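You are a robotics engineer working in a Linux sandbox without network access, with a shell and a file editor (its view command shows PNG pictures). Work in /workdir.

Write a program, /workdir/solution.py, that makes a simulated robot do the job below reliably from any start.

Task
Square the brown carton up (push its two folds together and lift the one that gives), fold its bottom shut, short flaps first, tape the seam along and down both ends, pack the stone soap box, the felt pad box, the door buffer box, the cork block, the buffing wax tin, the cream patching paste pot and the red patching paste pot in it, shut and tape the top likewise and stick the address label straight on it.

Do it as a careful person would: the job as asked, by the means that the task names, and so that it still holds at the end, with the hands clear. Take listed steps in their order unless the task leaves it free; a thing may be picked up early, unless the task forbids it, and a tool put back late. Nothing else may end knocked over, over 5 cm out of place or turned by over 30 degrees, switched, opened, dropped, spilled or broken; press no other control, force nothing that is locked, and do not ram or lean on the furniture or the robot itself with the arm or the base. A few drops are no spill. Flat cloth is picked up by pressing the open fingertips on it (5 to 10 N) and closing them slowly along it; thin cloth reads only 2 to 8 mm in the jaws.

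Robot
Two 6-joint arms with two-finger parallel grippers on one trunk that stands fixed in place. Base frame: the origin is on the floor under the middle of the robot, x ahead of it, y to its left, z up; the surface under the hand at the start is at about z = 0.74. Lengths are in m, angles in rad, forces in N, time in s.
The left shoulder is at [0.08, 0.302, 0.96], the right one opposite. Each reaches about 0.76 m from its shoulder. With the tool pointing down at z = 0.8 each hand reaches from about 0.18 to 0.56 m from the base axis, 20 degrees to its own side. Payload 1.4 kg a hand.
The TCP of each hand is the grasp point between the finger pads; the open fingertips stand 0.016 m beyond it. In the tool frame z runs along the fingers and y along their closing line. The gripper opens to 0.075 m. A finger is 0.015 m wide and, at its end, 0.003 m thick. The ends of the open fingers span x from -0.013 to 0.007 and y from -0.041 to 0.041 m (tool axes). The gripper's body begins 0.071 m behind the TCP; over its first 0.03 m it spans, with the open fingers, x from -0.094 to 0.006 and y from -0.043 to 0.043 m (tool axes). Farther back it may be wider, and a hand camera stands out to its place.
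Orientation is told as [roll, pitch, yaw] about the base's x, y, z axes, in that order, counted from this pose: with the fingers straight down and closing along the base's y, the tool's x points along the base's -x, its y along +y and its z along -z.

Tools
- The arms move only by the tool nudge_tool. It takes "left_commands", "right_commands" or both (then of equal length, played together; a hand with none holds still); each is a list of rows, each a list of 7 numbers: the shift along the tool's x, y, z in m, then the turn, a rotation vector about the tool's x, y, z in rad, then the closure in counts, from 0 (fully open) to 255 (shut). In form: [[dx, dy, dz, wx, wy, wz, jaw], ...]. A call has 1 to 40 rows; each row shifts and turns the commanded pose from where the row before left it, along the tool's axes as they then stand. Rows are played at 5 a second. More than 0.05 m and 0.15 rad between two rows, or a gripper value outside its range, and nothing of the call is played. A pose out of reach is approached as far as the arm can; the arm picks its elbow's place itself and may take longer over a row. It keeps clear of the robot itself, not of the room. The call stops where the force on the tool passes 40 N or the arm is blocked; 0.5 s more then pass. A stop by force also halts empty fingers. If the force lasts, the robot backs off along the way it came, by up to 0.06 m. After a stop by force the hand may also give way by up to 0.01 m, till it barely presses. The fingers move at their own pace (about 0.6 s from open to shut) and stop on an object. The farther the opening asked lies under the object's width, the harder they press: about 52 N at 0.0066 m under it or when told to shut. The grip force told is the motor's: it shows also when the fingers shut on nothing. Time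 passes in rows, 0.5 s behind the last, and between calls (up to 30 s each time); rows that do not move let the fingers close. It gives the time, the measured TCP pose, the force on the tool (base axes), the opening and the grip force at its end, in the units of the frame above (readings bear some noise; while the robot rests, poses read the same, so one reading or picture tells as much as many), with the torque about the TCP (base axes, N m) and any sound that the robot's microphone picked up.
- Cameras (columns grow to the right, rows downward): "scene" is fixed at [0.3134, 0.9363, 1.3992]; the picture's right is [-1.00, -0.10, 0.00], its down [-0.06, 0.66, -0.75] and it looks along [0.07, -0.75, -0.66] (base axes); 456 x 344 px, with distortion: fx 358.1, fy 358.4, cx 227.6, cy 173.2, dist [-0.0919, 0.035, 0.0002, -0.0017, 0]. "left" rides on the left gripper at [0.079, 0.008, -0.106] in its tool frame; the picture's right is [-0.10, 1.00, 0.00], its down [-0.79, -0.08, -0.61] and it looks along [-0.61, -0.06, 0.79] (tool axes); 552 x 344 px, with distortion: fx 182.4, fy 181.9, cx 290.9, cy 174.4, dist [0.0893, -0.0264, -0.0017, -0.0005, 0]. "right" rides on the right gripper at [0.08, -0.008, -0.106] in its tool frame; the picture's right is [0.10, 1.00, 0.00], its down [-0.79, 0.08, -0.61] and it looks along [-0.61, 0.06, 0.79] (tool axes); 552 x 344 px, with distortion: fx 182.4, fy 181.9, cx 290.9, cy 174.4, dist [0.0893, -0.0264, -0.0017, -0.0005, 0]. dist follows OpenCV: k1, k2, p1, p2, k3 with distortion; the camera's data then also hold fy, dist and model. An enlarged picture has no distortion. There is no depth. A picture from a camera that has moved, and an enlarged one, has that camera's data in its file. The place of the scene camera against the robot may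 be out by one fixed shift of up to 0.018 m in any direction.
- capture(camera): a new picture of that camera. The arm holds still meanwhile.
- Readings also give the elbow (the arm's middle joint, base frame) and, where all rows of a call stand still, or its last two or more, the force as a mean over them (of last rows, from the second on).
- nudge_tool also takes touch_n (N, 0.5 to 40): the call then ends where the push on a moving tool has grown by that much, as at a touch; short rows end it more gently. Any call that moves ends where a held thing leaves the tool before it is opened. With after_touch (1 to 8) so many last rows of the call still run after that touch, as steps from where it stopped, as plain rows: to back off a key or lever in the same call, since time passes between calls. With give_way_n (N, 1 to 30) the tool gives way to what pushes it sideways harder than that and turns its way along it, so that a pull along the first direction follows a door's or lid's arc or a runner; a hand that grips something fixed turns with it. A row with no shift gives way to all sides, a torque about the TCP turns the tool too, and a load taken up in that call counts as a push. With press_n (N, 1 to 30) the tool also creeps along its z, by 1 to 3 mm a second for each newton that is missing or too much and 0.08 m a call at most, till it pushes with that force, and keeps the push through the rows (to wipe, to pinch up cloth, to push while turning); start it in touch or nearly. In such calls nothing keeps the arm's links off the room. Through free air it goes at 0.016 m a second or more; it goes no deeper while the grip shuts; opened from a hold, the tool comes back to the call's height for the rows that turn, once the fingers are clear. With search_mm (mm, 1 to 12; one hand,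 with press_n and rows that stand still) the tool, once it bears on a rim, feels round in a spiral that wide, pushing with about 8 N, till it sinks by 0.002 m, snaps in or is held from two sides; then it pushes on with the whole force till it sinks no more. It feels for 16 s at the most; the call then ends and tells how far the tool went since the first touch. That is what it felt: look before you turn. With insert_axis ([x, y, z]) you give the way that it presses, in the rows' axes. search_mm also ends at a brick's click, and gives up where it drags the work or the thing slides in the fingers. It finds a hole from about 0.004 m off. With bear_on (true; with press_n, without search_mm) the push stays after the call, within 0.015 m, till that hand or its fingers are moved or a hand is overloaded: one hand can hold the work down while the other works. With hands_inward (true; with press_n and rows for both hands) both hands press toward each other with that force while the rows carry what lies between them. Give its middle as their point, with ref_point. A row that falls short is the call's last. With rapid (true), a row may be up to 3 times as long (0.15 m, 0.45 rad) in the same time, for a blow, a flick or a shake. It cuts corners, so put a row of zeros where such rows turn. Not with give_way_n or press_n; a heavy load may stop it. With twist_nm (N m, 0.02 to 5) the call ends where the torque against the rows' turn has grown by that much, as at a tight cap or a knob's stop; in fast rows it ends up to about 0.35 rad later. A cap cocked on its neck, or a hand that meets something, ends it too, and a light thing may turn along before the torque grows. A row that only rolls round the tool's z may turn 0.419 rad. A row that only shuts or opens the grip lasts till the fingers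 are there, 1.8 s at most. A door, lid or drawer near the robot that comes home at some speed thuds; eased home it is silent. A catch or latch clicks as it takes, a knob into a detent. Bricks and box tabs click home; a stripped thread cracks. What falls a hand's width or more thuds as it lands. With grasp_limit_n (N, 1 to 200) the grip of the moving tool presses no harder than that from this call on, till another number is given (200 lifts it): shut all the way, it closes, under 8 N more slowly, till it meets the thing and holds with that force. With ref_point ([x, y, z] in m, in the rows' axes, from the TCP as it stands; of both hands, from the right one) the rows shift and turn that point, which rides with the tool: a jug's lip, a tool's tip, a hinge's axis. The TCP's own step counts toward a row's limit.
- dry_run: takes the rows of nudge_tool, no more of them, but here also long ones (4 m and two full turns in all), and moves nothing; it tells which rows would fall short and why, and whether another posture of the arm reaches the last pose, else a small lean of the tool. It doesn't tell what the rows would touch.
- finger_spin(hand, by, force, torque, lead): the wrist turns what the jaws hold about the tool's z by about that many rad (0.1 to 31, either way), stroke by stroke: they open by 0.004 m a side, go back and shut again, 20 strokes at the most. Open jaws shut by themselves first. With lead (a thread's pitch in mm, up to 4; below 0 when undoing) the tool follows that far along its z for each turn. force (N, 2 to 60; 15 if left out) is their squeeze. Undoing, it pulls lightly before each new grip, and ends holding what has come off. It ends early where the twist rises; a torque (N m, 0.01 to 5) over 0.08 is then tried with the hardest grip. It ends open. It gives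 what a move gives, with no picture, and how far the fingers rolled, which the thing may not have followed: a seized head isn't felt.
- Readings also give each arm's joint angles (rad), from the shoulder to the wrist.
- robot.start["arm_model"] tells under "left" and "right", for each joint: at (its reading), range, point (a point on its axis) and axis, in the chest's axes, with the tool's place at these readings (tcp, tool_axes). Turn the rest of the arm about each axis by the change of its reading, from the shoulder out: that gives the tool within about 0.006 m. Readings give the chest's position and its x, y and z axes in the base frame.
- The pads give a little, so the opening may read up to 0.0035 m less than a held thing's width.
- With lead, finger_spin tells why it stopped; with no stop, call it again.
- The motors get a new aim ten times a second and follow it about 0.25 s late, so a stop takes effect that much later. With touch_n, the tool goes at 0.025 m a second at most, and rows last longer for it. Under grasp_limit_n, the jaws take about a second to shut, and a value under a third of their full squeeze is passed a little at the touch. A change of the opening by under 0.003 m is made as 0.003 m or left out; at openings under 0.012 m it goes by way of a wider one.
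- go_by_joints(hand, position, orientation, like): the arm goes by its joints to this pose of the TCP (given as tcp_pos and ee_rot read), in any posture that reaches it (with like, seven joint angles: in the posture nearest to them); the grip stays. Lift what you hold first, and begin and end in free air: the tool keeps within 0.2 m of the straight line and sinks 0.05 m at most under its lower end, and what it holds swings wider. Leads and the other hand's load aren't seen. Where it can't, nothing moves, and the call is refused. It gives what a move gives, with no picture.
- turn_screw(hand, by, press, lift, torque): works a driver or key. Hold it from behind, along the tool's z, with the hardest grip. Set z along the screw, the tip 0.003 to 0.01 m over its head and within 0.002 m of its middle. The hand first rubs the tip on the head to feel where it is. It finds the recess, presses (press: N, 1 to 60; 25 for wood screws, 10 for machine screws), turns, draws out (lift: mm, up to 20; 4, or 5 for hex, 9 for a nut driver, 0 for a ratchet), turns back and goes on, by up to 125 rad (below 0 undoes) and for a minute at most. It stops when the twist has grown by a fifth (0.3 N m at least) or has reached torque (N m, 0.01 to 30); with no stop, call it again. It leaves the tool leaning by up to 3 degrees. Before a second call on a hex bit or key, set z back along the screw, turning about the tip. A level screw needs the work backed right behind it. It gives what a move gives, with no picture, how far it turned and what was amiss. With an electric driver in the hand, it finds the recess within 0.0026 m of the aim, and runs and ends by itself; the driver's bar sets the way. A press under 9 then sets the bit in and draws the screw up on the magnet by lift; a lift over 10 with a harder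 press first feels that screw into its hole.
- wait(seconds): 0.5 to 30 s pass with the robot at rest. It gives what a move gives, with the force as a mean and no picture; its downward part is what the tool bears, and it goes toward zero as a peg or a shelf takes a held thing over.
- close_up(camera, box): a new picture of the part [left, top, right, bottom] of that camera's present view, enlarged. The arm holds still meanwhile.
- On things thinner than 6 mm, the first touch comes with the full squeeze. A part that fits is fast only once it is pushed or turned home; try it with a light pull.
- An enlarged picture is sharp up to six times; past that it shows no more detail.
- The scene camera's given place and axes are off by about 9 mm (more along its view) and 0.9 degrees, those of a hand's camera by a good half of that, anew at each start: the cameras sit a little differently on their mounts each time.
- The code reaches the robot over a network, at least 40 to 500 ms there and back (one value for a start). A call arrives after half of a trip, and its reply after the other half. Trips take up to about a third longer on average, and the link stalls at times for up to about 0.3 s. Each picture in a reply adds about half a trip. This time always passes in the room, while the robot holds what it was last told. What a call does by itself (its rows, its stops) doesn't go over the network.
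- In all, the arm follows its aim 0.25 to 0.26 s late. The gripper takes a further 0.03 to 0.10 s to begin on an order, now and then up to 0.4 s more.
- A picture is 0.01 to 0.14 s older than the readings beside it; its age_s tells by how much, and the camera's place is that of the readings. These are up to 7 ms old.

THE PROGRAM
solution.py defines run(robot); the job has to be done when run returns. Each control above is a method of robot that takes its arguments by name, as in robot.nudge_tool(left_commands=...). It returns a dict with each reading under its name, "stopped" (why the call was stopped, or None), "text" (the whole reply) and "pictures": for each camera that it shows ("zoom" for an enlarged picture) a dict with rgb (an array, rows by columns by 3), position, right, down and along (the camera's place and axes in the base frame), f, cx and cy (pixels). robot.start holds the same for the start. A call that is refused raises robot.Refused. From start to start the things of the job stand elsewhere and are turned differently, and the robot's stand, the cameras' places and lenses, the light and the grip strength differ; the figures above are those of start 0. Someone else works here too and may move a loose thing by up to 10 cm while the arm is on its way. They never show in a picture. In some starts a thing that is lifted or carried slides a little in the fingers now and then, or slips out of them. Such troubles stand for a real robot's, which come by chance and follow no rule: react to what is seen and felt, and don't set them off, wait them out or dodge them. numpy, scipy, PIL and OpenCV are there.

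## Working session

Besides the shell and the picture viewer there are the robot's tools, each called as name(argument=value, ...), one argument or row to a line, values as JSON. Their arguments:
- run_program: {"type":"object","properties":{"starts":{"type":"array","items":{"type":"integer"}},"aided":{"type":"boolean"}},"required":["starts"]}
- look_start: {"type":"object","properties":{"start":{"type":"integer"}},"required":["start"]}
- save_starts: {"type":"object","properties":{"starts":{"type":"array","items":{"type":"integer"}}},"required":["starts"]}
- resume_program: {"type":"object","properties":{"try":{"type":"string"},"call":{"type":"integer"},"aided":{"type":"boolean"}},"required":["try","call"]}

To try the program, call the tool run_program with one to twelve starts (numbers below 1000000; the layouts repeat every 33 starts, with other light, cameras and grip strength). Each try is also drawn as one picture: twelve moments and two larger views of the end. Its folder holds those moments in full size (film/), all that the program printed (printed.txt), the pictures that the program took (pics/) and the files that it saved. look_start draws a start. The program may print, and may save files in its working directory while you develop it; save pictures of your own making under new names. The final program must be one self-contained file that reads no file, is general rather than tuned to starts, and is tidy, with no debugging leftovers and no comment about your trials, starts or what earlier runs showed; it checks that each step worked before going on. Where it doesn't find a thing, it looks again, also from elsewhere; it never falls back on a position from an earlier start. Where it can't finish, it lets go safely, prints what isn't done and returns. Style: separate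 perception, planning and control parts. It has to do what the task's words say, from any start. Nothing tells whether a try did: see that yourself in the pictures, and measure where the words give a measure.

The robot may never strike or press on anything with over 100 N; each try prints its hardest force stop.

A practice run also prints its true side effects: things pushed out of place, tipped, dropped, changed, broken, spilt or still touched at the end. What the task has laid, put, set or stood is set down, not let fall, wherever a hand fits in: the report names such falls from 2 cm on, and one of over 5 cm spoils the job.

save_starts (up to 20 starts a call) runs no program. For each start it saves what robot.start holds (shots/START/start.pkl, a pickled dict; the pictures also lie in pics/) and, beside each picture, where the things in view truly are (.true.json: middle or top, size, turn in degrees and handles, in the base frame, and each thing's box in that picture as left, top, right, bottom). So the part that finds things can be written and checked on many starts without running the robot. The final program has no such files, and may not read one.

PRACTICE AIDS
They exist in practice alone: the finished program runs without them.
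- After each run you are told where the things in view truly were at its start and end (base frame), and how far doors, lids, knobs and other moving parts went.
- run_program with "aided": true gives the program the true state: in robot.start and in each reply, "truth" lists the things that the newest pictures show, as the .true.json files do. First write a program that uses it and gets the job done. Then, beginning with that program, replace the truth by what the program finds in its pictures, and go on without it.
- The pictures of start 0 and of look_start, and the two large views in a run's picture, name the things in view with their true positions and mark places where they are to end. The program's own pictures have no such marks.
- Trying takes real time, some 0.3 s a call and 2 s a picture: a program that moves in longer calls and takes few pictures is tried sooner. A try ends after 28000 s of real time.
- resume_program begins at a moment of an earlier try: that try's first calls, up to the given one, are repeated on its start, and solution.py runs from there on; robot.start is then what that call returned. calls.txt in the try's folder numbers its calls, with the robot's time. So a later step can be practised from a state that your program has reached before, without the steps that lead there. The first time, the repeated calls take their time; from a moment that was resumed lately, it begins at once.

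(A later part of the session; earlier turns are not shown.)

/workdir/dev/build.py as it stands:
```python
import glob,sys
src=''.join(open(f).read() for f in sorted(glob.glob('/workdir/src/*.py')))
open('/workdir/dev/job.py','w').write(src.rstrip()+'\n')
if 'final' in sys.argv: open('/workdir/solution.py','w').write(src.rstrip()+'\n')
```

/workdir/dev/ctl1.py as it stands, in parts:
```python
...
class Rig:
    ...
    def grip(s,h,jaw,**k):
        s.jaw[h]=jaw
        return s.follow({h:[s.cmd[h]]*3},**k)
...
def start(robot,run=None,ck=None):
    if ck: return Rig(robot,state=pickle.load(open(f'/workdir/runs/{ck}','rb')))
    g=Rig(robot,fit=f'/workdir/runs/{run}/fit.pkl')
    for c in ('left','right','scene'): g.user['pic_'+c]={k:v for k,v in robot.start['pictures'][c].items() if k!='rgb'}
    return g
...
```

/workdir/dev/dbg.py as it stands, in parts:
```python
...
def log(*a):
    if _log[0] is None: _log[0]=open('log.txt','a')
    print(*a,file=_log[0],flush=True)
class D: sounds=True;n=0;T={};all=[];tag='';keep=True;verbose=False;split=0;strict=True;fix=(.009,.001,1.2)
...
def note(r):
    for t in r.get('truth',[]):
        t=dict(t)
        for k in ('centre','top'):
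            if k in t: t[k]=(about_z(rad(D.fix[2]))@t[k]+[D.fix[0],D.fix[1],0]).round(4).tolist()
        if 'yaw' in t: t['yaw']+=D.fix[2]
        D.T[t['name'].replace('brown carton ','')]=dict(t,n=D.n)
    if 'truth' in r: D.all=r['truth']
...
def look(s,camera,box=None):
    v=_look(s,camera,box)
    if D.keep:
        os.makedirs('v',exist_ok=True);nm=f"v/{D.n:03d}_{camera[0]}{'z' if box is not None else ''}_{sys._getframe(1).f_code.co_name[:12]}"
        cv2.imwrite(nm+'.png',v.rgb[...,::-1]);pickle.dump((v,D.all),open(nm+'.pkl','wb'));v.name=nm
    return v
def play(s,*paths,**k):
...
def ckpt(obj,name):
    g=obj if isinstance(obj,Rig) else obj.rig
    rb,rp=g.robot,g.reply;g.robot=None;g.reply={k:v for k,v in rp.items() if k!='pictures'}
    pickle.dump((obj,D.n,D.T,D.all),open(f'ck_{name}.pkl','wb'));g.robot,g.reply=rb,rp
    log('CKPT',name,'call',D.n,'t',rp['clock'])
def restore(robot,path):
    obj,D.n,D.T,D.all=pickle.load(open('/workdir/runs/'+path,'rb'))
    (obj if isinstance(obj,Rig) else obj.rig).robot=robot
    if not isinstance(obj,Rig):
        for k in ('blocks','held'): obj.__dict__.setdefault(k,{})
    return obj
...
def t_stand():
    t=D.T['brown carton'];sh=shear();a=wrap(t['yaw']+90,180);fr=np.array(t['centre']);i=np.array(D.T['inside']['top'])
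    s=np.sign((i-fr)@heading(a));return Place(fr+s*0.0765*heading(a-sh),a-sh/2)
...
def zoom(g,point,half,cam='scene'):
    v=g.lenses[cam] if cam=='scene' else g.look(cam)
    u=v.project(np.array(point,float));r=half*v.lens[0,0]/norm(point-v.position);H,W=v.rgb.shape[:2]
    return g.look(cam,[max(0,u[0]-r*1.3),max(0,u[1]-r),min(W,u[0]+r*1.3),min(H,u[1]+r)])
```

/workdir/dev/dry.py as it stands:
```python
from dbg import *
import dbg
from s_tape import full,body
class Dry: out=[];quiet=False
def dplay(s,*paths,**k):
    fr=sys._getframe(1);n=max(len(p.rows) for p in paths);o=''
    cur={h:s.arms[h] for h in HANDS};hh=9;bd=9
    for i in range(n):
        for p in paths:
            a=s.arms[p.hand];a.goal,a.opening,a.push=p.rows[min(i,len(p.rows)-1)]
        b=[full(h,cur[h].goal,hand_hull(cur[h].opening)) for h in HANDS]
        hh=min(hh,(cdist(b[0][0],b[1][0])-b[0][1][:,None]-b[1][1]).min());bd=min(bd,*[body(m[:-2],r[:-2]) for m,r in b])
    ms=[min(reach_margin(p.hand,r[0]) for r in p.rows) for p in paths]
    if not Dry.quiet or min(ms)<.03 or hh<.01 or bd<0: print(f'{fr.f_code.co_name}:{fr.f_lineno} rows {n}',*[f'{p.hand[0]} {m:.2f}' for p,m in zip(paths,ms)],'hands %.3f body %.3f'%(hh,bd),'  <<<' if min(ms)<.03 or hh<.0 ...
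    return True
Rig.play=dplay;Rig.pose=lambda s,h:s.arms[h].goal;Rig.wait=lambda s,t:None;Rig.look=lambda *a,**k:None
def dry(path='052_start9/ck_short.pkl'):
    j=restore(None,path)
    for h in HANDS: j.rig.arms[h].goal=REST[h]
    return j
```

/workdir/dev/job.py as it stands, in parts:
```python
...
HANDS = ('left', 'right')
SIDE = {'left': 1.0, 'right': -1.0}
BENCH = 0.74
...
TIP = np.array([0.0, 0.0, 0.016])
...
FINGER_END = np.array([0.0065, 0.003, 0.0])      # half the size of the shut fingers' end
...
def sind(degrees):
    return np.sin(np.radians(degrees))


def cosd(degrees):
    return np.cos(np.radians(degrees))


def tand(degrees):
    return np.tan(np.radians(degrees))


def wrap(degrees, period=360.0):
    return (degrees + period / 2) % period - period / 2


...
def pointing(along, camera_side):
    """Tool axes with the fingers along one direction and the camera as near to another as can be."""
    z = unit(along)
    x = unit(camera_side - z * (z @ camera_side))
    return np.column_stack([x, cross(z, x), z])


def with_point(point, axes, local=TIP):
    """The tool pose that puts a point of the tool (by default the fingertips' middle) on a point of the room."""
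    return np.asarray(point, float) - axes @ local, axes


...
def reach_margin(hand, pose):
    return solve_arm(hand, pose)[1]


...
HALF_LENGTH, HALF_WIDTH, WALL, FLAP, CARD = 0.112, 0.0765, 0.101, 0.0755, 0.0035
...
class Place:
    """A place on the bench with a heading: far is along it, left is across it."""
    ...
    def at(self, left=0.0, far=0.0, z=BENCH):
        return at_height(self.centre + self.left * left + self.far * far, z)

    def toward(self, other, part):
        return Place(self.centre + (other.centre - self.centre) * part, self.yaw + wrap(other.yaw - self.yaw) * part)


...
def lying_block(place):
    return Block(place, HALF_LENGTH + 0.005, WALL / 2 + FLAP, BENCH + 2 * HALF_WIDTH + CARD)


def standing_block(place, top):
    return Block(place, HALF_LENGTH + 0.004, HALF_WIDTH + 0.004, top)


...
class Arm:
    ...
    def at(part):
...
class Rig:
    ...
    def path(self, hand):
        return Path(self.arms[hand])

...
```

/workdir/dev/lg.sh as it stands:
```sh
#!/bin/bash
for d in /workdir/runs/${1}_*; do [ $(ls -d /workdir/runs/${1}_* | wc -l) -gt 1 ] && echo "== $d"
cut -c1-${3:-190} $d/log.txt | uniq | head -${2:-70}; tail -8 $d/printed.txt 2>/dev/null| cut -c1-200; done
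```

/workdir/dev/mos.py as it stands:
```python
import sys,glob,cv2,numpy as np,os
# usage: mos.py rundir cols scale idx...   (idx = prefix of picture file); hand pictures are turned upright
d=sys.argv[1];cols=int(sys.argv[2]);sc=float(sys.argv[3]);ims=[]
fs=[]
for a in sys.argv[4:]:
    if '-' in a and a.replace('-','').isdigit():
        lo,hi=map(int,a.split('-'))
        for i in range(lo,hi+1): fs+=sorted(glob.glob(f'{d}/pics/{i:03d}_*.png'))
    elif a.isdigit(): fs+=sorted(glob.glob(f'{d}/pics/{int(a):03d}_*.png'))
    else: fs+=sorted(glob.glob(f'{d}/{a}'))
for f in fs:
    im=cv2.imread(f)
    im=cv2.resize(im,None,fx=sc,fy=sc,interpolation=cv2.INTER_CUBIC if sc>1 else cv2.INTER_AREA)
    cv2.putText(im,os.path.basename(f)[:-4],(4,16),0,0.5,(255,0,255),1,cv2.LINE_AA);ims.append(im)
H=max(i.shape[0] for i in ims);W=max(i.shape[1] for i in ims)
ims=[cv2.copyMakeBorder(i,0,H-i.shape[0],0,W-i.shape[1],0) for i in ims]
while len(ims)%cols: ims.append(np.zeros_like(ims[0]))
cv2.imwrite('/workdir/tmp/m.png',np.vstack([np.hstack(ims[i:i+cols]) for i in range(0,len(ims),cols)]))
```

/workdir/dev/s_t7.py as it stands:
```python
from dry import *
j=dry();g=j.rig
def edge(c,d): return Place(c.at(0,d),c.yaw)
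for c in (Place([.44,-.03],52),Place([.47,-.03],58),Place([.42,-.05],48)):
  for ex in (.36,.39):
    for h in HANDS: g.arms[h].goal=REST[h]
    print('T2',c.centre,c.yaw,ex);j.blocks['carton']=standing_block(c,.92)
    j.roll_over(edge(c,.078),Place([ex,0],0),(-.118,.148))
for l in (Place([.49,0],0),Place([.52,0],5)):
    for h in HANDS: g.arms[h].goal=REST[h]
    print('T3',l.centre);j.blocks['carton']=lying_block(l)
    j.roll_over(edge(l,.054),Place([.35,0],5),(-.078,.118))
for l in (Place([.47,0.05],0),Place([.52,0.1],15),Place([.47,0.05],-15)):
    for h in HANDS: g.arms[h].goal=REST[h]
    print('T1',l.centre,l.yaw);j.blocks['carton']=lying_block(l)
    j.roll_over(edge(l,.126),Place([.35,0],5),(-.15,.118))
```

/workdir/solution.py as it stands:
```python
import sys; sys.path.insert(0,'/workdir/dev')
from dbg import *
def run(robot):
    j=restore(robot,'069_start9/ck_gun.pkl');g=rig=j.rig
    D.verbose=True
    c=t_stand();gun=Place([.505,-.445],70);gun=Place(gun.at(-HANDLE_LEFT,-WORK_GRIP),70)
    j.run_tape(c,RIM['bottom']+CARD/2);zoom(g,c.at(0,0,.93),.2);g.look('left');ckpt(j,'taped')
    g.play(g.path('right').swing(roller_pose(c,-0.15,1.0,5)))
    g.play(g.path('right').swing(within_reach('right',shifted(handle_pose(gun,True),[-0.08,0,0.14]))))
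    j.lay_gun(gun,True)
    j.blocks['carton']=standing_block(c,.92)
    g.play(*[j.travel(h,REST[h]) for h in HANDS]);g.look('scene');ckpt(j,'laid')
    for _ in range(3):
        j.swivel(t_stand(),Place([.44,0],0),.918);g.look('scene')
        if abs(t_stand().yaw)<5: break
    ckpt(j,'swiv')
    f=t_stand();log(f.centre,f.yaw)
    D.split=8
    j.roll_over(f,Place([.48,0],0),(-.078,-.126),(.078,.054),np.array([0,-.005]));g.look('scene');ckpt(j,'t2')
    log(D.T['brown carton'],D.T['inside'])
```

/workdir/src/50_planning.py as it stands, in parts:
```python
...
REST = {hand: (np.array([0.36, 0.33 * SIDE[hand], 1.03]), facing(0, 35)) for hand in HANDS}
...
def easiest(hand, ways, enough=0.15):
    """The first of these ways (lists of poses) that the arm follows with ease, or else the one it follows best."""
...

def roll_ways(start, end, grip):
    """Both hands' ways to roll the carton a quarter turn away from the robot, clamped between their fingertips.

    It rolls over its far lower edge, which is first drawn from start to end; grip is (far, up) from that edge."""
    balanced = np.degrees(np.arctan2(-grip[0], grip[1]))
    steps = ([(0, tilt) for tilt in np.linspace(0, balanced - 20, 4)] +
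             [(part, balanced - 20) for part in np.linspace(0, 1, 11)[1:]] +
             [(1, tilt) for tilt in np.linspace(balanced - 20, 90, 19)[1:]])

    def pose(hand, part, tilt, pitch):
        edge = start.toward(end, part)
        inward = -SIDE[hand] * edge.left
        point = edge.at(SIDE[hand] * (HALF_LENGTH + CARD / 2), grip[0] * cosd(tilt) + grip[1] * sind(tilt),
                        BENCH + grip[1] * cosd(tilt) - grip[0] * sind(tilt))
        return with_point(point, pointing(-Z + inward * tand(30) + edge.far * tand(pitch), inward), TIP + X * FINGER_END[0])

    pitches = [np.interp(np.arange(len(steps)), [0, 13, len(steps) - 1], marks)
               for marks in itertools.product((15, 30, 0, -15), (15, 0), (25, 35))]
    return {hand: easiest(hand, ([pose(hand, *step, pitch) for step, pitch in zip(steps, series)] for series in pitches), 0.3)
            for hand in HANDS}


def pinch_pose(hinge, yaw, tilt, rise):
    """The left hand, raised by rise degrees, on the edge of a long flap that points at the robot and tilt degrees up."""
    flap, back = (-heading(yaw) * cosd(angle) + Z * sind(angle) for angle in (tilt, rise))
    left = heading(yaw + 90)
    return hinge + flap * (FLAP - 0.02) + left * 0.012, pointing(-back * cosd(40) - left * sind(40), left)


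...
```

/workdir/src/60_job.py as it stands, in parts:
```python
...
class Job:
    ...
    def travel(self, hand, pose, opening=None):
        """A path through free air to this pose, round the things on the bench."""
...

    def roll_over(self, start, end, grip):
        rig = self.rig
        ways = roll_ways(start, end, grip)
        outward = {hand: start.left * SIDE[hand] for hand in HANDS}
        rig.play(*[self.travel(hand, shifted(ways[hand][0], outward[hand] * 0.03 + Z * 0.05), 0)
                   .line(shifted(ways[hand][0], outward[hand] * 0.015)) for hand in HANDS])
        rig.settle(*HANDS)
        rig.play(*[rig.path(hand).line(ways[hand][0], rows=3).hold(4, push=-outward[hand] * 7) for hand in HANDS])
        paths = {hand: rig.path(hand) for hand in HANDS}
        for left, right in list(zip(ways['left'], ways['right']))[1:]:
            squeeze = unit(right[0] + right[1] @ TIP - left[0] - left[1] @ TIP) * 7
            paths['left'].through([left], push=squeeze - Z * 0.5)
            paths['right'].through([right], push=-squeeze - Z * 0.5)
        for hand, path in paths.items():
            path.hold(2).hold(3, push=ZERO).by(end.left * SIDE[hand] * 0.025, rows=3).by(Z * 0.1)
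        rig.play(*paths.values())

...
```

```bash
cd /workdir/dev; cat > s_t8.py <<'E'
from dry import *
def pose(hand,edge,grip,tilt,lean,pitch,spin):
    inward=-SIDE[hand]*edge.left
    point=edge.at(SIDE[hand]*(HALF_LENGTH+CARD/2),grip[0]*cosd(tilt)+grip[1]*sind(tilt),BENCH+grip[1]*cosd(tilt)-grip[0]*sind(tilt))
    return with_point(point,pointing(-Z+inward*tand(lean)+edge.far*tand(pitch),inward*cosd(spin)+edge.far*sind(spin)))
def edge(c,d): return Place(c.at(0,d),c.yaw)
g=(-.118,.148)
for nm,e,t in (('a52',edge(Place([.44,-.03],52),.078),0),('a52t',edge(Place([.44,-.03],52),.078),18),('a58',edge(Place([.47,-.03],58),.078),0),('mid',Place([.36,0],0),18),('end',Place([.39,0],0),90)):
    print(nm,'   rows pitch; cols spin -90..90 (left | right)')
    for pitch in (-30,-15,0,15,30,45):
        print('%4d'%pitch,' | '.join(' '.join('%3d'%(m*100) if (m:=reach_margin(h,pose(h,e,g,t,26,pitch,s)))>0 else '  .' for s in range(-120,121,30)) for h in HANDS))
E
python3 s_t8.py
```

```text
a52    rows pitch; cols spin -90..90 (left | right)
 -30  99  66   6   .   .   .   6  55 103 |   .   .   .   .   .   .   .   .   .
 -15  99  54   1   .   .   .  21  68 103 |   .   .   .   .   .   .   .   .   .
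   0  89  42   .   .   .   .  32  79 100 |   .   .   .   .   .   .   .   .   .
  15  80  28   .   .   .   .  42  92  90 |   .   .   .   .   .   .   9   .   .
  30  70  11   .   .   .   .  51  77  73 |  38  27  21  22  32  41  24   .   .
  45  53   .   .   .   .   .  57  50  47 |  76  75  74  73  73  72  26   .   .
a52t    rows pitch; cols spin -90..90 (left | right)
 -30  83  83  24   .   .   .   .  38  85 |   .   .   .   .   .   .   .   .   .
 -15  90  69  17   .   .   .   5  53  91 |   .   .   .   .   .   .   .   .   .
   0  91  57   8   .   .   .  17  65  91 |   .   .   .   .   .   .   .   .   .
  15  88  44   .   .   .   .  26  78  86 |   .   .   .   .   .   .   .   .   .
  30  80  28   .   .   .   .  34  80  76 |   0   .   .   .   .  13  14   .   .
  45  61   6   .   .   .   .  41  61  57 |  68  44  39  41  49  64  14   .   .
a58    rows pitch; cols spin -90..90 (left | right)
 -30 101  54   .   .   .   .  17  65 109 |   .   .   .   .   .   .   .   .   .
 -15  89  44   .   .   .   .  29  76 104 |   .   .   .   .   .   .   .   .   .
   0  80  32   .   .   .   .  39  86  95 |   .   .   .   .   .   .   .   .   .
  15  71  19   .   .   .   .  48  86  82 |   .   .   .   .   .   .   .   .   .
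  30  62   2   .   .   .   .  57  65  61 |   .   .   .   .   .   .  18   .   .
  45  38   .   .   .   .   .  42  34  29 |  54  28  18  18  23  36  40   .   .
mid    rows pitch; cols spin -90..90 (left | right)
 -30  10  11  13  15  15   .   .   .   . |  10  11  13  15  15   .   .   .   .
 -15  38  39  41  42  21   .   .   .   . |  38  39  41  42  21   .   .   .   .
   0  64  65  66  68  18   .   .   .   1 |  64  65  66  68  18   .   .   .   1
  15  86  82  76  67  14   .   .   .  18 |  86  82  76  67  14   .   .   .  18
  30  66  62  55  48  10   .   .   .  35 |  66  62  55  48  10   .   .   .  35
  45  48  42  34  28   6   .   .   .  31 |  48  42  34  28   6   .   .   .  31
end    rows pitch; cols spin -90..90 (left | right)
 -30   .   .   .   .   .   .   .   .   . |   .   .   .   .   .   .   .   .   .
 -15   .   .   .   .   .   .   .   .   . |   .   .   .   .   .   .   .   .   .
   0   .   .   1  19  33   .   .   .   . |   .   .   1  19  33   .   .   .   .
  15  51  51  61  77  32   .   .   .   . |  51  51  61  77  32   .   .   .   .
  30 111 112 117  77  32   .   .   .   . | 111 112 117  77  32   .   .   .   .
  45 114 113 105  68  32   .   .   .   6 | 114 113 105  68  32   .   .   .   6
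```

```bash
cd /workdir; python3 - <<'E'
p='src/50_planning.py';s=open(p).read()
s=s.replace("""        return with_point(point, pointing(-Z + inward * tand(30) + edge.far * tand(pitch), inward), TIP + X * FINGER_END[0])
""","""        axes = pointing(-Z * cosd(pitch) + edge.far * sind(pitch) + inward * tand(28), -edge.far * cosd(pitch) - Z * sind(pitch))
        return with_point(point + edge.left * SIDE[hand] * FINGER_END[1], axes)
""").replace("itertools.product((15, 30, 0, -15), (15, 0), (25, 35))","itertools.product((15, 30, 45, 55), (15,), (25, 35))")
open(p,'w').write(s)
E
python3 dev/build.py; cd dev; python3 s_t7.py | grep -v 1057
```

```text
T2 [ 0.44 -0.03  0.74] 52.0 0.36
roll_over:1055 rows 13 l 0.39 r 0.42 hands 0.208 body 0.053 
roll_over:1058 rows 7 l 0.41 r 0.51 hands 0.200 body 0.055 
roll_over:1066 rows 43 l 0.47 r 0.20 hands 0.205 body 0.071 
T2 [ 0.44 -0.03  0.74] 52.0 0.39
roll_over:1055 rows 13 l 0.39 r 0.42 hands 0.208 body 0.053 
roll_over:1058 rows 7 l 0.41 r 0.51 hands 0.200 body 0.055 
roll_over:1066 rows 43 l 0.47 r 0.20 hands 0.205 body 0.076 
T2 [ 0.47 -0.03  0.74] 58.0 0.36
roll_over:1055 rows 14 l 0.30 r -0.22 hands 0.170 body 0.076   <<<
roll_over:1058 rows 7 l 0.32 r 0.12 hands 0.166 body 0.080 
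roll_over:1066 rows 43 l 0.37 r -0.36 hands 0.163 body 0.072   <<<
T2 [ 0.47 -0.03  0.74] 58.0 0.39
roll_over:1055 rows 14 l 0.30 r -0.22 hands 0.170 body 0.076   <<<
roll_over:1058 rows 7 l 0.32 r 0.12 hands 0.166 body 0.080 
roll_over:1066 rows 43 l 0.37 r -0.36 hands 0.163 body 0.083   <<<
T2 [ 0.42 -0.05  0.74] 48.0 0.36
roll_over:1055 rows 12 l 0.42 r 0.35 hands 0.200 body 0.041 
roll_over:1058 rows 7 l 0.43 r 0.62 hands 0.194 body 0.043 
roll_over:1066 rows 43 l 0.49 r 0.31 hands 0.204 body 0.063 
T2 [ 0.42 -0.05  0.74] 48.0 0.39
roll_over:1055 rows 12 l 0.42 r 0.35 hands 0.200 body 0.041 
roll_over:1058 rows 7 l 0.43 r 0.62 hands 0.194 body 0.043 
roll_over:1066 rows 43 l 0.49 r 0.31 hands 0.204 body 0.063 
T3 [0.49 0.   0.74]
roll_over:1055 rows 8 l 0.70 r 0.70 hands 0.255 body 0.149 
roll_over:1058 rows 7 l 0.94 r 0.94 hands 0.225 body 0.190 
roll_over:1066 rows 43 l 0.65 r 0.79 hands 0.225 body 0.029 
T3 [0.52 0.   0.74]
roll_over:1055 rows 9 l 0.70 r 0.56 hands 0.255 body 0.149 
roll_over:1058 rows 7 l 0.96 r 0.74 hands 0.225 body 0.204 
roll_over:1066 rows 43 l 0.65 r 0.41 hands 0.225 body 0.029 
T1 [0.47 0.05 0.74] 0.0
roll_over:1055 rows 9 l 0.69 r 0.70 hands 0.255 body 0.145 
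roll_over:1058 rows 7 l 0.93 r 1.02 hands 0.225 body 0.171 
roll_over:1066 rows 43 l 0.42 r 0.30 hands 0.225 body 0.067 
T1 [0.52 0.1  0.74] 15.0
roll_over:1055 rows 11 l 0.71 r 0.78 hands 0.255 body 0.138 
roll_over:1058 rows 7 l 1.03 r 1.14 hands 0.225 body 0.176 
roll_over:1066 rows 43 l 0.53 r 0.38 hands 0.225 body 0.067 
T1 [0.47 0.05 0.74] -15.0
roll_over:1055 rows 9 l 0.71 r 0.71 hands 0.255 body 0.125 
roll_over:1058 rows 7 l 0.96 r 1.09 hands 0.225 body 0.126 
roll_over:1066 rows 43 l 0.32 r 0.63 hands 0.225 body 0.067 
```

```bash
cd /workdir; python3 - <<'E'
p='src/50_planning.py';s=open(p).read()
a=s.index("def roll_ways");b=s.index("def pinch_pose")
s=s[:a]+'''def roll_ways(start, rolled, end, grip):
    """Both hands' ways to roll the carton a quarter turn away from the robot, clamped between their fingertips.

    The three places are those of the far lower edge that it rolls over; grip is (far, up) from that edge."""
    raised = np.degrees(np.arctan2(-grip[0], grip[1])) - 20
    steps = ([(start.toward(rolled, part), raised * min(1, 1.5 * part)) for part in np.linspace(0, 1, 13)] +
             [(rolled, tilt) for tilt in np.linspace(raised, 90, 19)[1:]] +
             [(rolled.toward(end, part), 90) for part in np.linspace(0, 1, 5)[1:]])

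    def pose(hand, edge, tilt, pitch):
        inward = -SIDE[hand] * edge.left
        point = edge.at(SIDE[hand] * (HALF_LENGTH + CARD / 2 + FINGER_END[1]), grip[0] * cosd(tilt) + grip[1] * sind(tilt),
                        BENCH + grip[1] * cosd(tilt) - grip[0] * sind(tilt))
        ahead = edge.far * cosd(pitch) + Z * sind(pitch)
        return with_point(point, pointing(edge.far * sind(pitch) - Z * cosd(pitch) + inward * tand(28), -ahead))

    pitches = [np.interp(np.arange(len(steps)), [0, 12, 30], marks) for marks in itertools.product((15, 30, 45, 55), (15,), (25, 35))]
    return {hand: easiest(hand, ([pose(hand, *step, pitch) for step, pitch in zip(steps, series)] for series in pitches), 0.3)
            for hand in HANDS}


'''+s[b:]
open(p,'w').write(s)
p='src/60_job.py';s=open(p).read()
s=s.replace("def roll_over(self, start, end, grip)","def roll_over(self, start, rolled, end, grip)").replace("roll_ways(start, end, grip)","roll_ways(start, rolled, end, grip)")
open(p,'w').write(s)
E
cat >> dev/dbg.py <<'E'
def edge(c,d): return Place(c.at(0,d),c.yaw)
E
cat > solution.py <<'E'
import sys; sys.path.insert(0,'/workdir/dev')
from dbg import *
def run(robot):
    j=restore(robot,'071_start9/ck_laid.pkl');g=rig=j.rig
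    D.verbose=True;D.split=7
    f=t_stand();log(f.centre,f.yaw)
    j.roll_over(edge(f,.078),Place([.37,0],0),Place([.37,0],0),(-.118,.148));g.look('scene');ckpt(j,'t2')
    log(D.T['brown carton'],D.T['inside'])
    t=D.T['brown carton'];l=Place(t['centre'],wrap(t['yaw']+90,180));j.blocks['carton']=lying_block(l)
    j.roll_over(edge(l,.054),Place([.39,0],0),Place([.362,0],0),(-.078,.118));g.look('scene');ckpt(j,'t3')
    log(D.T['brown carton'],D.T['inside'])
    j.blocks['carton']=standing_block(Place([.44,0],0),.92)
    g.play(*[j.travel(h,REST[h]) for h in HANDS]);zoom(g,np.array([.44,0,.8]),.2);ckpt(j,'up')
E
python3 dev/build.py
```

```text
(no output)
```

resume_program(
  try="runs/071_start9",
  call=145,
  aided=true,
)

```text
start 9: the program ran to its end; ended at 359 s after 27 calls; force stops 0; side effects: none; picture: runs/072_start9/film.png
truly, at the start (base frame, m): brown carton middle [0.498, -0.03, 0.742], turned -98.0 degrees; stone soap box middle [0.429, 0.272, 0.754], turned -140.0 degrees; brown carton inside top [0.454, -0.024, 0.818], turned -98.0 degrees; felt pad box middle [0.559, 0.254, 0.756], turned 136.0 degrees; door buffer box middle [0.51, 0.42, 0.752], turned 135.0 degrees; cork block middle [0.682, 0.232, 0.753], turned 36.0 degrees; buffing wax tin middle [0.374, 0.162, 0.755], turned 38.0 degrees; patching paste pot middle [0.417, 0.404, 0.76], turned 57.0 degrees; patching paste pot middle [0.702, 0.341, 0.76], turned -101.0 degrees; address label middle [0.611, -0.557, 0.815], turned -79.0 degrees; brown carton front bottom flap middle [0.41, -0.018, 0.742], turned to 0.0 degrees (shut 90.0, open 0.0); brown carton back bottom flap middle [0.389, -0.166, 0.751], turned to 0.0 degrees (shut 90.0, open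 0.0); brown carton left bottom flap middle [0.419, 0.016, 0.748], turned to 0.0 degrees (shut 90.0, open 0.0); brown carton back wall middle [0.477, -0.179, 0.751], turned to 178.0 degrees (shut 90.0, open 0.0); brown carton left wall middle [0.503, 0.005, 0.748], turned to 2.0 degrees (shut 90.0, open 0.0); brown carton right wall middle [0.472, -0.214, 0.744], turned to 2.0 degrees (shut 90.0, open 0.0)
truly, at the end (base frame, m): brown carton middle [0.497, -0.006, 0.895], turned -91.0 degrees; stone soap box middle [0.429, 0.272, 0.754], turned -140.0 degrees; brown carton inside top [0.542, -0.007, 0.819], turned -91.0 degrees; felt pad box middle [0.559, 0.254, 0.756], turned 136.0 degrees; door buffer box middle [0.51, 0.42, 0.752], turned 135.0 degrees; cork block middle [0.682, 0.232, 0.753], turned 36.0 degrees; buffing wax tin middle [0.372, 0.201, 0.755], turned 35.0 degrees; patching paste pot middle [0.417, 0.404, 0.76], turned 57.0 degrees; patching paste pot middle [0.702, 0.341, 0.76], turned -101.0 degrees; address label middle [0.611, -0.557, 0.815], turned -79.0 degrees; brown carton left top flap middle [0.414, 0.104, 0.818], turned to -0.0 degrees (shut 90.0, open 0.0); red tape gun middle [0.498, -0.407, 0.769], turned 69.0 degrees; brown carton right top flap middle [0.41, -0.12, 0.819], turned to -0.0 degrees (shut 90.0, open 0.0); brown carton left wall middle [0.499, 0.103, 0.818], turned to 87.4 degrees (shut 90.0, open 0.0); brown carton right wall middle [0.495, -0.121, 0.818], turned to 87.4 degrees (shut 90.0, open 0.0); brown carton front top flap middle [0.408, -0.004, 0.895], turned to 0.8 degrees (shut 90.0, open 0.0)
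truly, parts that move: brown carton front bottom flap turns from 90 (shut) to 0 (open) degrees: 0 at the start, 0 to 90.4 on the way, 90.3 at the end; brown carton back bottom flap turns from 90 (shut) to 0 (open) degrees: 0 at the start, 0 to 90.4 on the way, 90.3 at the end; brown carton left bottom flap turns from 90 (shut) to 0 (open) degrees: 0 at the start, 0 to 91.7 on the way, 90.2 at the end; brown carton back wall turns from 90 (shut) to 0 (open) degrees: 178 at the start, 92.6 to 178 on the way, 92.6 at the end; brown carton left wall turns from 90 (shut) to 0 (open) degrees: 2 at the start, 2 to 87.4 on the way, 87.4 at the end; brown carton right wall turns from 90 (shut) to 0 (open) degrees: 2 at the start, 2 to 87.4 on the way, 87.4 at the end; brown carton right bottom flap turns from 90 (shut) to 0 (open) degrees: 91.4 at the start, 90 to 91.4 on the way, 90 at the end; brown carton left top flap turns from 90 (shut) to 0 (open) degrees: -0 at the start, -0 to -0 on the way, -0 at the end
```

```bash
cd /workdir; dev/lg.sh 072 90 250 | sed 's/W=87.[0-9] //; s/lbf=9[0-9] //; s/rbf=9[0-9] //; s/bbf=90 //; s/fbf=90 //' ; rm -f tmp/m.png; python3 dev/mos.py runs/072_start9 3 0.9 'v/*.png'
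```

```text
[ 0.4364 -0.0261  0.74  ] 52.89999999999999
#146 t=315  .7 L[293,70,960] e[-4,1,-2] F[-1,2,0] w0 R[477,-217,977] e[3,-2,2] F[-8,2,-3] w0 |[389,-86,866] y-36 t90
#147 t=316 roll_over L[297,23,899] e[-2,0,-2] F[0,-1,3] w0 R[518,-153,895] e[1,-3,-3] F[10,-1,1] w0 |[389,-86,866] y-36 t90
#148 t=317 settle L[299,23,901] e[0,0,-1] F[3,-5,0] w0 R[518,-153,896] e[1,-3,-3] F[6,-1,-2] w0 |[389,-86,866] y-36 t90
#149 t=318 settle R[518,-150,898] e[1,0,0] F[8,-1,0] w0 |[389,-86,866] y-36 t90
#150 t=321 roll_over L[314,11,903] e[3,-3,1] F[-8,8,-2] w0 R[502,-137,900] e[-3,4,3] F[13,-5,-1] w0 |[390,-87,867] y-36 t90
#151 t=323  .7 L[301,99,927] e[1,-3,-2] F[-6,5,-3] w0 R[388,-124,933] e[-4,6,6] F[9,-6,0] w0 |[313,-26,901] y-68 t103
#152 t=325  .14 L[325,121,936] e[-2,-3,-3] F[-5,6,-2] w0 R[327,-118,944] e[1,7,6] F[-5,-6,-3] w0 |[289,1,914] y-88 t110
#153 t=327  .21 L[415,119,938] e[-1,-6,3] F[-6,6,0] w0 R[414,-119,943] e[-3,6,7] F[-6,-5,-1] w0 |[375,1,936] y-89 t136
#154 t=330  .28 L[488,120,888] e[-6,-5,-2] F[-7,7,-1] w0 R[489,-117,898] e[-6,8,8] F[-8,-6,-1] w0 |[463,4,914] y-89 t170
#155 t=332  .35 L[506,118,869] e[-6,-6,-2] F[-8,6,0] w0 R[509,-119,877] e[-4,6,7] F[-8,-5,0] w0 |[486,2,898] y-89 t178
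#156 t=334  .42 L[513,152,865] e[1,3,-6] F[7,-3,-1] w0 R[515,-151,874] e[3,-2,4] F[8,2,-1] w0 |[492,2,895] y-89 t180
#157 t=336 roll_over L[514,152,969] e[2,2,-2] F[-1,0,-3] w0 R[515,-150,978] e[4,-1,8] F[-1,0,-3] w0 |[492,2,895] y-89 t180
CKPT t2 call 158 t 335.6
{'name': 'brown carton', 'centre': [0.4921, 0.0021, 0.895], 'size': [0.22, 0.101, 0.004], 'yaw': -88.8, 'tilt': 180, 'foot_top_z': [0.894, 0.897], 'n': 158} {'name': 'brown carton inside', 'top': [0.5371, 0.0031, 0.819], 'size': [0.208, 0.138], 'yaw'
#159 t=337 roll_over L[459,141,872] e[-2,0,0] F[2,0,3] w0 R[469,-140,877] e[2,-2,5] F[1,-1,2] w0 |[492,2,895] y-89 t180
#160 t=338 settle L[461,141,872] e[0,0,0] F[-6,1,0] w0 R[472,-137,876] e[5,1,5] F[-2,-1,1] w0 |[492,2,895] y-89 t180
#161 t=339 settle R[469,-138,874] e[2,0,2] F[1,-1,2] w0 |[492,2,895] y-89 t180
#162 t=342 roll_over L[463,121,874] e[1,-5,3] F[-5,7,0] w0 R[467,-115,876] e[0,8,5] F[-8,-8,-1] w0 |[493,5,895] y-89 t180
#163 t=344  .7 L[395,120,882] e[-3,-5,-3] F[7,5,0] w0 R[398,-117,884] e[-2,7,-1] F[6,-5,-1] w0 |[425,3,903] y-89 t180
#164 t=346  .14 L[354,120,891] e[-4,-5,-1] F[-7,6,-1] w0 R[356,-119,893] e[-2,6,1] F[-6,-7,-2] w0 |[383,2,912] y-89 t179
#165 t=348  .21 L[425,121,883] e[-5,-3,-4] F[-8,7,-1] w0 R[425,-116,888] e[-5,9,1] F[-7,-5,-1] w0 |[451,4,908] y-90 t176
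#166 t=350  .28 L[491,121,855] e[2,-4,8] F[-6,7,3] w0 R[491,-116,859] e[1,9,11] F[-8,-8,4] w0 |[517,5,895] y-91 t180
#167 t=353  .35 L[480,120,833] e[6,-5,3] F[8,5,0] w0 R[482,-116,840] e[9,9,9] F[7,-5,1] w0 |[507,5,895] y-90 t180
#168 t=355  .42 L[473,151,825] e[-1,2,-6] F[6,-2,-2] w0 R[476,-149,829] e[2,1,-2] F[7,2,-2] w0 |[506,5,895] y-90 t180
#169 t=356 roll_over L[476,151,929] e[2,1,-2] F[-1,-2,-2] w0 R[477,-148,933] e[3,1,2] F[-2,0,-3] w0 |[506,5,895] y-90 t180
CKPT t3 call 170 t 356.5
{'name': 'brown carton', 'centre': [0.506, 0.0054, 0.895], 'size': [0.22, 0.101, 0.004], 'yaw': -89.8, 'tilt': 180, 'foot_top_z': [0.894, 0.897], 'n': 170} {'name': 'brown carton inside', 'top': [0.551, 0.0054, 0.819], 'size': [0.208, 0.138], 'yaw': 
#171 t=359 run L[360,331,1032] e[0,1,2] F[-1,-3,-4] w0 R[362,-330,1035] e[2,0,5] F[-1,1,-3] w0 |[506,5,895] y-90 t180
CKPT up call 172 t 358.6
```

View /workdir/tmp/m.png

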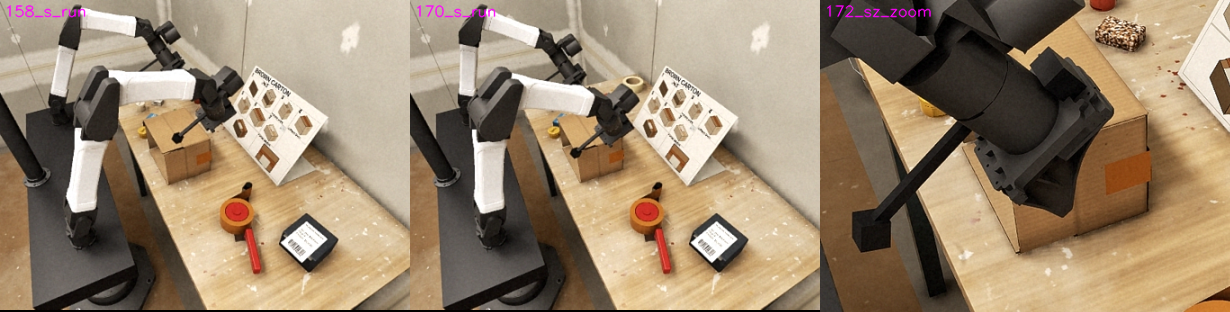

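```bash
cd /workdir; sed -i 's/itertools.product((15, 30, 45, 55), (15,), (25, 35))/itertools.product((45, 30, 15, 55), (10,), (15, 25, 35))/' src/50_planning.py
cat > solution.py <<'E'
import sys; sys.path.insert(0,'/workdir/dev')
from dbg import *
def run(robot):
    j=restore(robot,'072_start9/ck_t2.pkl');g=rig=j.rig
    D.verbose=True;D.split=7
    t=D.T['brown carton'];l=Place(t['centre'],wrap(t['yaw']+90,180));j.blocks['carton']=lying_block(l)
    j.roll_over(edge(l,.054),Place([.39,0],0),Place([.362,0],0),(-.098,.12));g.look('scene');ckpt(j,'t3')
    log(D.T['brown carton'],D.T['inside'])
    j.blocks['carton']=standing_block(Place([.44,0],0),.92)
    g.play(*[j.travel(h,REST[h]) for h in HANDS]);g.look('left');g.look('right');ckpt(j,'up')
E
python3 dev/build.py; cd dev; sed -i 's/Place(\[ex,0\],0),(/Place([ex,0],0),Place([ex,0],0),(/; s/Place(\[.35,0\],5),(-.078,.118)/Place([.39,0],0),Place([.35,0],5),(-.098,.12)/; s/Place(\[.35,0\],5),(-.15,.118)/Place([.39,0],0),Place([.35,0],5),(-.17,.12)/' s_t7.py; python3 s_t7.py | grep -v 'rows 7 '
```

```text
T2 [ 0.44 -0.03  0.74] 52.0 0.36
roll_over:1053 rows 12 l 0.27 r 0.15 hands 0.159 body 0.003 
roll_over:1064 rows 46 l 0.44 r 0.44 hands 0.181 body -0.000   <<<
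T2 [ 0.44 -0.03  0.74] 52.0 0.39
roll_over:1053 rows 12 l 0.27 r 0.15 hands 0.159 body 0.003 
roll_over:1064 rows 46 l 0.17 r 0.17 hands 0.180 body 0.004 
T2 [ 0.47 -0.03  0.74] 58.0 0.36
roll_over:1053 rows 14 l 0.30 r -0.22 hands 0.170 body 0.076   <<<
roll_over:1064 rows 46 l 0.43 r 0.44 hands 0.194 body 0.068 
T2 [ 0.47 -0.03  0.74] 58.0 0.39
roll_over:1053 rows 14 l 0.30 r -0.22 hands 0.170 body 0.076   <<<
roll_over:1064 rows 46 l 0.17 r 0.17 hands 0.194 body 0.073 
T2 [ 0.42 -0.05  0.74] 48.0 0.36
roll_over:1053 rows 12 l 0.30 r 0.35 hands 0.165 body -0.014   <<<
roll_over:1064 rows 46 l 0.44 r 0.44 hands 0.188 body -0.012   <<<
T2 [ 0.42 -0.05  0.74] 48.0 0.39
roll_over:1053 rows 12 l 0.30 r 0.35 hands 0.165 body -0.014   <<<
roll_over:1064 rows 46 l 0.17 r 0.17 hands 0.188 body -0.009   <<<
T3 [0.49 0.   0.74]
roll_over:1053 rows 8 l 0.71 r 0.71 hands 0.255 body 0.116 
roll_over:1064 rows 46 l 0.70 r 0.54 hands 0.225 body 0.088 
T3 [0.52 0.   0.74]
roll_over:1053 rows 8 l 0.76 r 0.80 hands 0.255 body 0.122 
roll_over:1064 rows 46 l 0.70 r 0.54 hands 0.225 body 0.088 
T1 [0.47 0.05 0.74] 0.0
roll_over:1053 rows 9 l 0.60 r 0.69 hands 0.255 body 0.104 
roll_over:1064 rows 46 l 0.42 r 0.23 hands 0.225 body 0.103 
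T1 [0.52 0.1  0.74] 15.0
roll_over:1053 rows 11 l 0.57 r 0.76 hands 0.255 body 0.108 
roll_over:1064 rows 46 l 0.42 r 0.23 hands 0.225 body 0.106 
T1 [0.47 0.05 0.74] -15.0
roll_over:1053 rows 9 l 0.76 r 0.60 hands 0.255 body 0.068 
roll_over:1064 rows 46 l 0.42 r 0.23 hands 0.225 body 0.069 
```

resume_program(
  try="runs/072_start9",
  call=158,
  aided=true,
)

```text
start 9: the program ran to its end; ended at 359 s after 15 calls; force stops 0; side effects: none; picture: runs/073_start9/film.png
truly, at the start (base frame, m): brown carton middle [0.498, -0.03, 0.742], turned -98.0 degrees; stone soap box middle [0.429, 0.272, 0.754], turned -140.0 degrees; brown carton inside top [0.454, -0.024, 0.818], turned -98.0 degrees; felt pad box middle [0.559, 0.254, 0.756], turned 136.0 degrees; door buffer box middle [0.51, 0.42, 0.752], turned 135.0 degrees; cork block middle [0.682, 0.232, 0.753], turned 36.0 degrees; buffing wax tin middle [0.374, 0.162, 0.755], turned 38.0 degrees; patching paste pot middle [0.417, 0.404, 0.76], turned 57.0 degrees; patching paste pot middle [0.702, 0.341, 0.76], turned -101.0 degrees; address label middle [0.611, -0.557, 0.815], turned -79.0 degrees; brown carton front bottom flap middle [0.41, -0.018, 0.742], turned to 0.0 degrees (shut 90.0, open 0.0); brown carton back bottom flap middle [0.389, -0.166, 0.751], turned to 0.0 degrees (shut 90.0, open 0.0); brown carton left bottom flap middle [0.419, 0.016, 0.748], turned to 0.0 degrees (shut 90.0, open 0.0); brown carton back wall middle [0.477, -0.179, 0.751], turned to 178.0 degrees (shut 90.0, open 0.0); brown carton left wall middle [0.503, 0.005, 0.748], turned to 2.0 degrees (shut 90.0, open 0.0); brown carton right wall middle [0.472, -0.214, 0.744], turned to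 2.0 degrees (shut 90.0, open 0.0)
truly, at the end (base frame, m): brown carton middle [0.52, -0.011, 0.792], turned -94.0 degrees; stone soap box middle [0.429, 0.272, 0.754], turned -140.0 degrees; brown carton inside top [0.443, -0.006, 0.748], turned -94.0 degrees; felt pad box middle [0.559, 0.254, 0.756], turned 136.0 degrees; door buffer box middle [0.51, 0.42, 0.752], turned 135.0 degrees; cork block middle [0.682, 0.232, 0.753], turned 36.0 degrees; buffing wax tin middle [0.372, 0.201, 0.755], turned 35.0 degrees; patching paste pot middle [0.417, 0.404, 0.76], turned 57.0 degrees; patching paste pot middle [0.702, 0.341, 0.76], turned -101.0 degrees; address label middle [0.611, -0.557, 0.815], turned -79.0 degrees; brown carton right top flap middle [0.436, -0.121, 0.877], turned to 0.2 degrees (shut 90.0, open 0.0); brown carton left top flap middle [0.449, 0.102, 0.877], turned to 0.0 degrees (shut 90.0, open 0.0); red tape gun middle [0.498, -0.407, 0.769], turned 69.0 degrees; brown carton right wall middle [0.436, -0.121, 0.792], turned to 87.4 degrees (shut 90.0, open 0.0); brown carton left wall middle [0.449, 0.102, 0.792], turned to 87.4 degrees (shut 90.0, open 0.0); brown carton back top flap middle [0.367, -0.008, 0.881], turned to 1.3 degrees (shut 90.0, open 0.0)
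truly, parts that move: brown carton front bottom flap turns from 90 (shut) to 0 (open) degrees: 0 at the start, 0 to 90.3 on the way, 90.3 at the end; brown carton back bottom flap turns from 90 (shut) to 0 (open) degrees: 0 at the start, 0 to 0 on the way, 0 at the end; brown carton left bottom flap turns from 90 (shut) to 0 (open) degrees: 0 at the start, 0 to 91.7 on the way, 89.9 at the end; brown carton back wall turns from 90 (shut) to 0 (open) degrees: 178 at the start, 178 to 178 on the way, 178 at the end; brown carton left wall turns from 90 (shut) to 0 (open) degrees: 2 at the start, 2 to 87.4 on the way, 87.4 at the end; brown carton right wall turns from 90 (shut) to 0 (open) degrees: 2 at the start, 2 to 87.4 on the way, 87.4 at the end; brown carton right bottom flap turns from 90 (shut) to 0 (open) degrees: 91.4 at the start, 89.9 to 91.4 on the way, 89.9 at the end; brown carton left top flap turns from 90 (shut) to 0 (open) degrees: -0 at the start, -0 to -0 on the way, 0 at the end
```

```bash
cd /workdir; dev/lg.sh 073 90 350 | sed 's/W=87.[0-9] //; s/lbf=9[0-9] //; s/rbf=9[0-9] //; s/bbf=90 //; s/fbf=90 //' ; rm -f tmp/m.png; python3 dev/mos.py runs/073_start9 3 0.9 'v/*.png'
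```

```text
#159 t=338 roll_over L[433,143,867] e[-3,2,-3] F[0,2,2] w0 R[441,-141,872] e[0,-2,2] F[0,0,3] w0 |[492,2,895] y-89 t180
#160 t=339 settle L[435,141,870] e[0,1,0] F[-3,2,0] w0 R[443,-138,873] e[2,0,3] F[-6,-2,0] w0 |[492,2,895] y-89 t180
#161 t=340 settle R[443,-138,873] e[2,0,3] F[-4,-1,1] w0 |[492,2,895] y-89 t180
#162 t=342 roll_over L[436,120,874] e[1,-6,4] F[-6,8,0] w0 R[438,-117,874] e[-2,6,4] F[-6,-8,2] w0 |[493,4,895] y-89 t180
#163 t=344  .7 L[391,120,895] e[2,-6,-1] F[-5,5,-2] w0 R[389,-118,895] e[-2,5,-1] F[-3,-6,-4] w0 |[447,2,902] y-90 t168
#164 t=346  .14 L[357,120,905] e[2,-5,0] F[-6,5,-1] w0 R[354,-119,907] e[0,6,2] F[-6,-5,-2] w0 |[412,1,904] y-90 t160
#165 t=349  .21 L[431,119,908] e[3,-6,5] F[-8,7,1] w0 R[427,-119,909] e[-1,5,6] F[-8,-7,0] w0 |[486,1,901] y-91 t152
#166 t=351  .28 L[501,116,878] e[10,-8,11] F[-8,7,2] w0 R[503,-120,882] e[12,5,15] F[-5,-6,3] w0 |[563,-1,864] y-92 t122
#167 t=353  .35 L[476,118,846] e[-2,-6,-6] F[10,6,-2] w0 R[476,-118,849] e[-3,7,-3] F[8,-5,-1] w0 |[528,0,805] y-93 t94
#168 t=355  .42 L[480,150,846] e[2,1,-6] F[7,-2,-2] w0 R[479,-148,849] e[1,1,-3] F[7,1,-2] w0 |[529,1,792] y-93 t90
#169 t=357 roll_over L[483,150,950] e[5,1,-2] F[-2,-1,-3] w0 R[479,-148,953] e[1,1,1] F[0,1,-3] w0 |[529,1,792] y-93 t90
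CKPT t3 call 170 t 356.9
{'name': 'brown carton', 'centre': [0.5291, 0.0009, 0.792], 'size': [0.22, 0.101, 0.004], 'yaw': -92.8, 'tilt': 90, 'foot_top_z': [0.742, 0.843], 'n': 170} {'name': 'brown carton inside', 'top': [0.5211, -0.0003, 0.786], 'size': [0.208, 0.138], 'yaw': -91.8, 'n': 166}
#171 t=359 run L[362,331,1035] e[2,1,5] F[2,0,2] w0 R[360,-330,1036] e[0,0,7] F[2,0,2] w0 |[529,1,792] y-93 t90
CKPT up call 173 t 359.1
```

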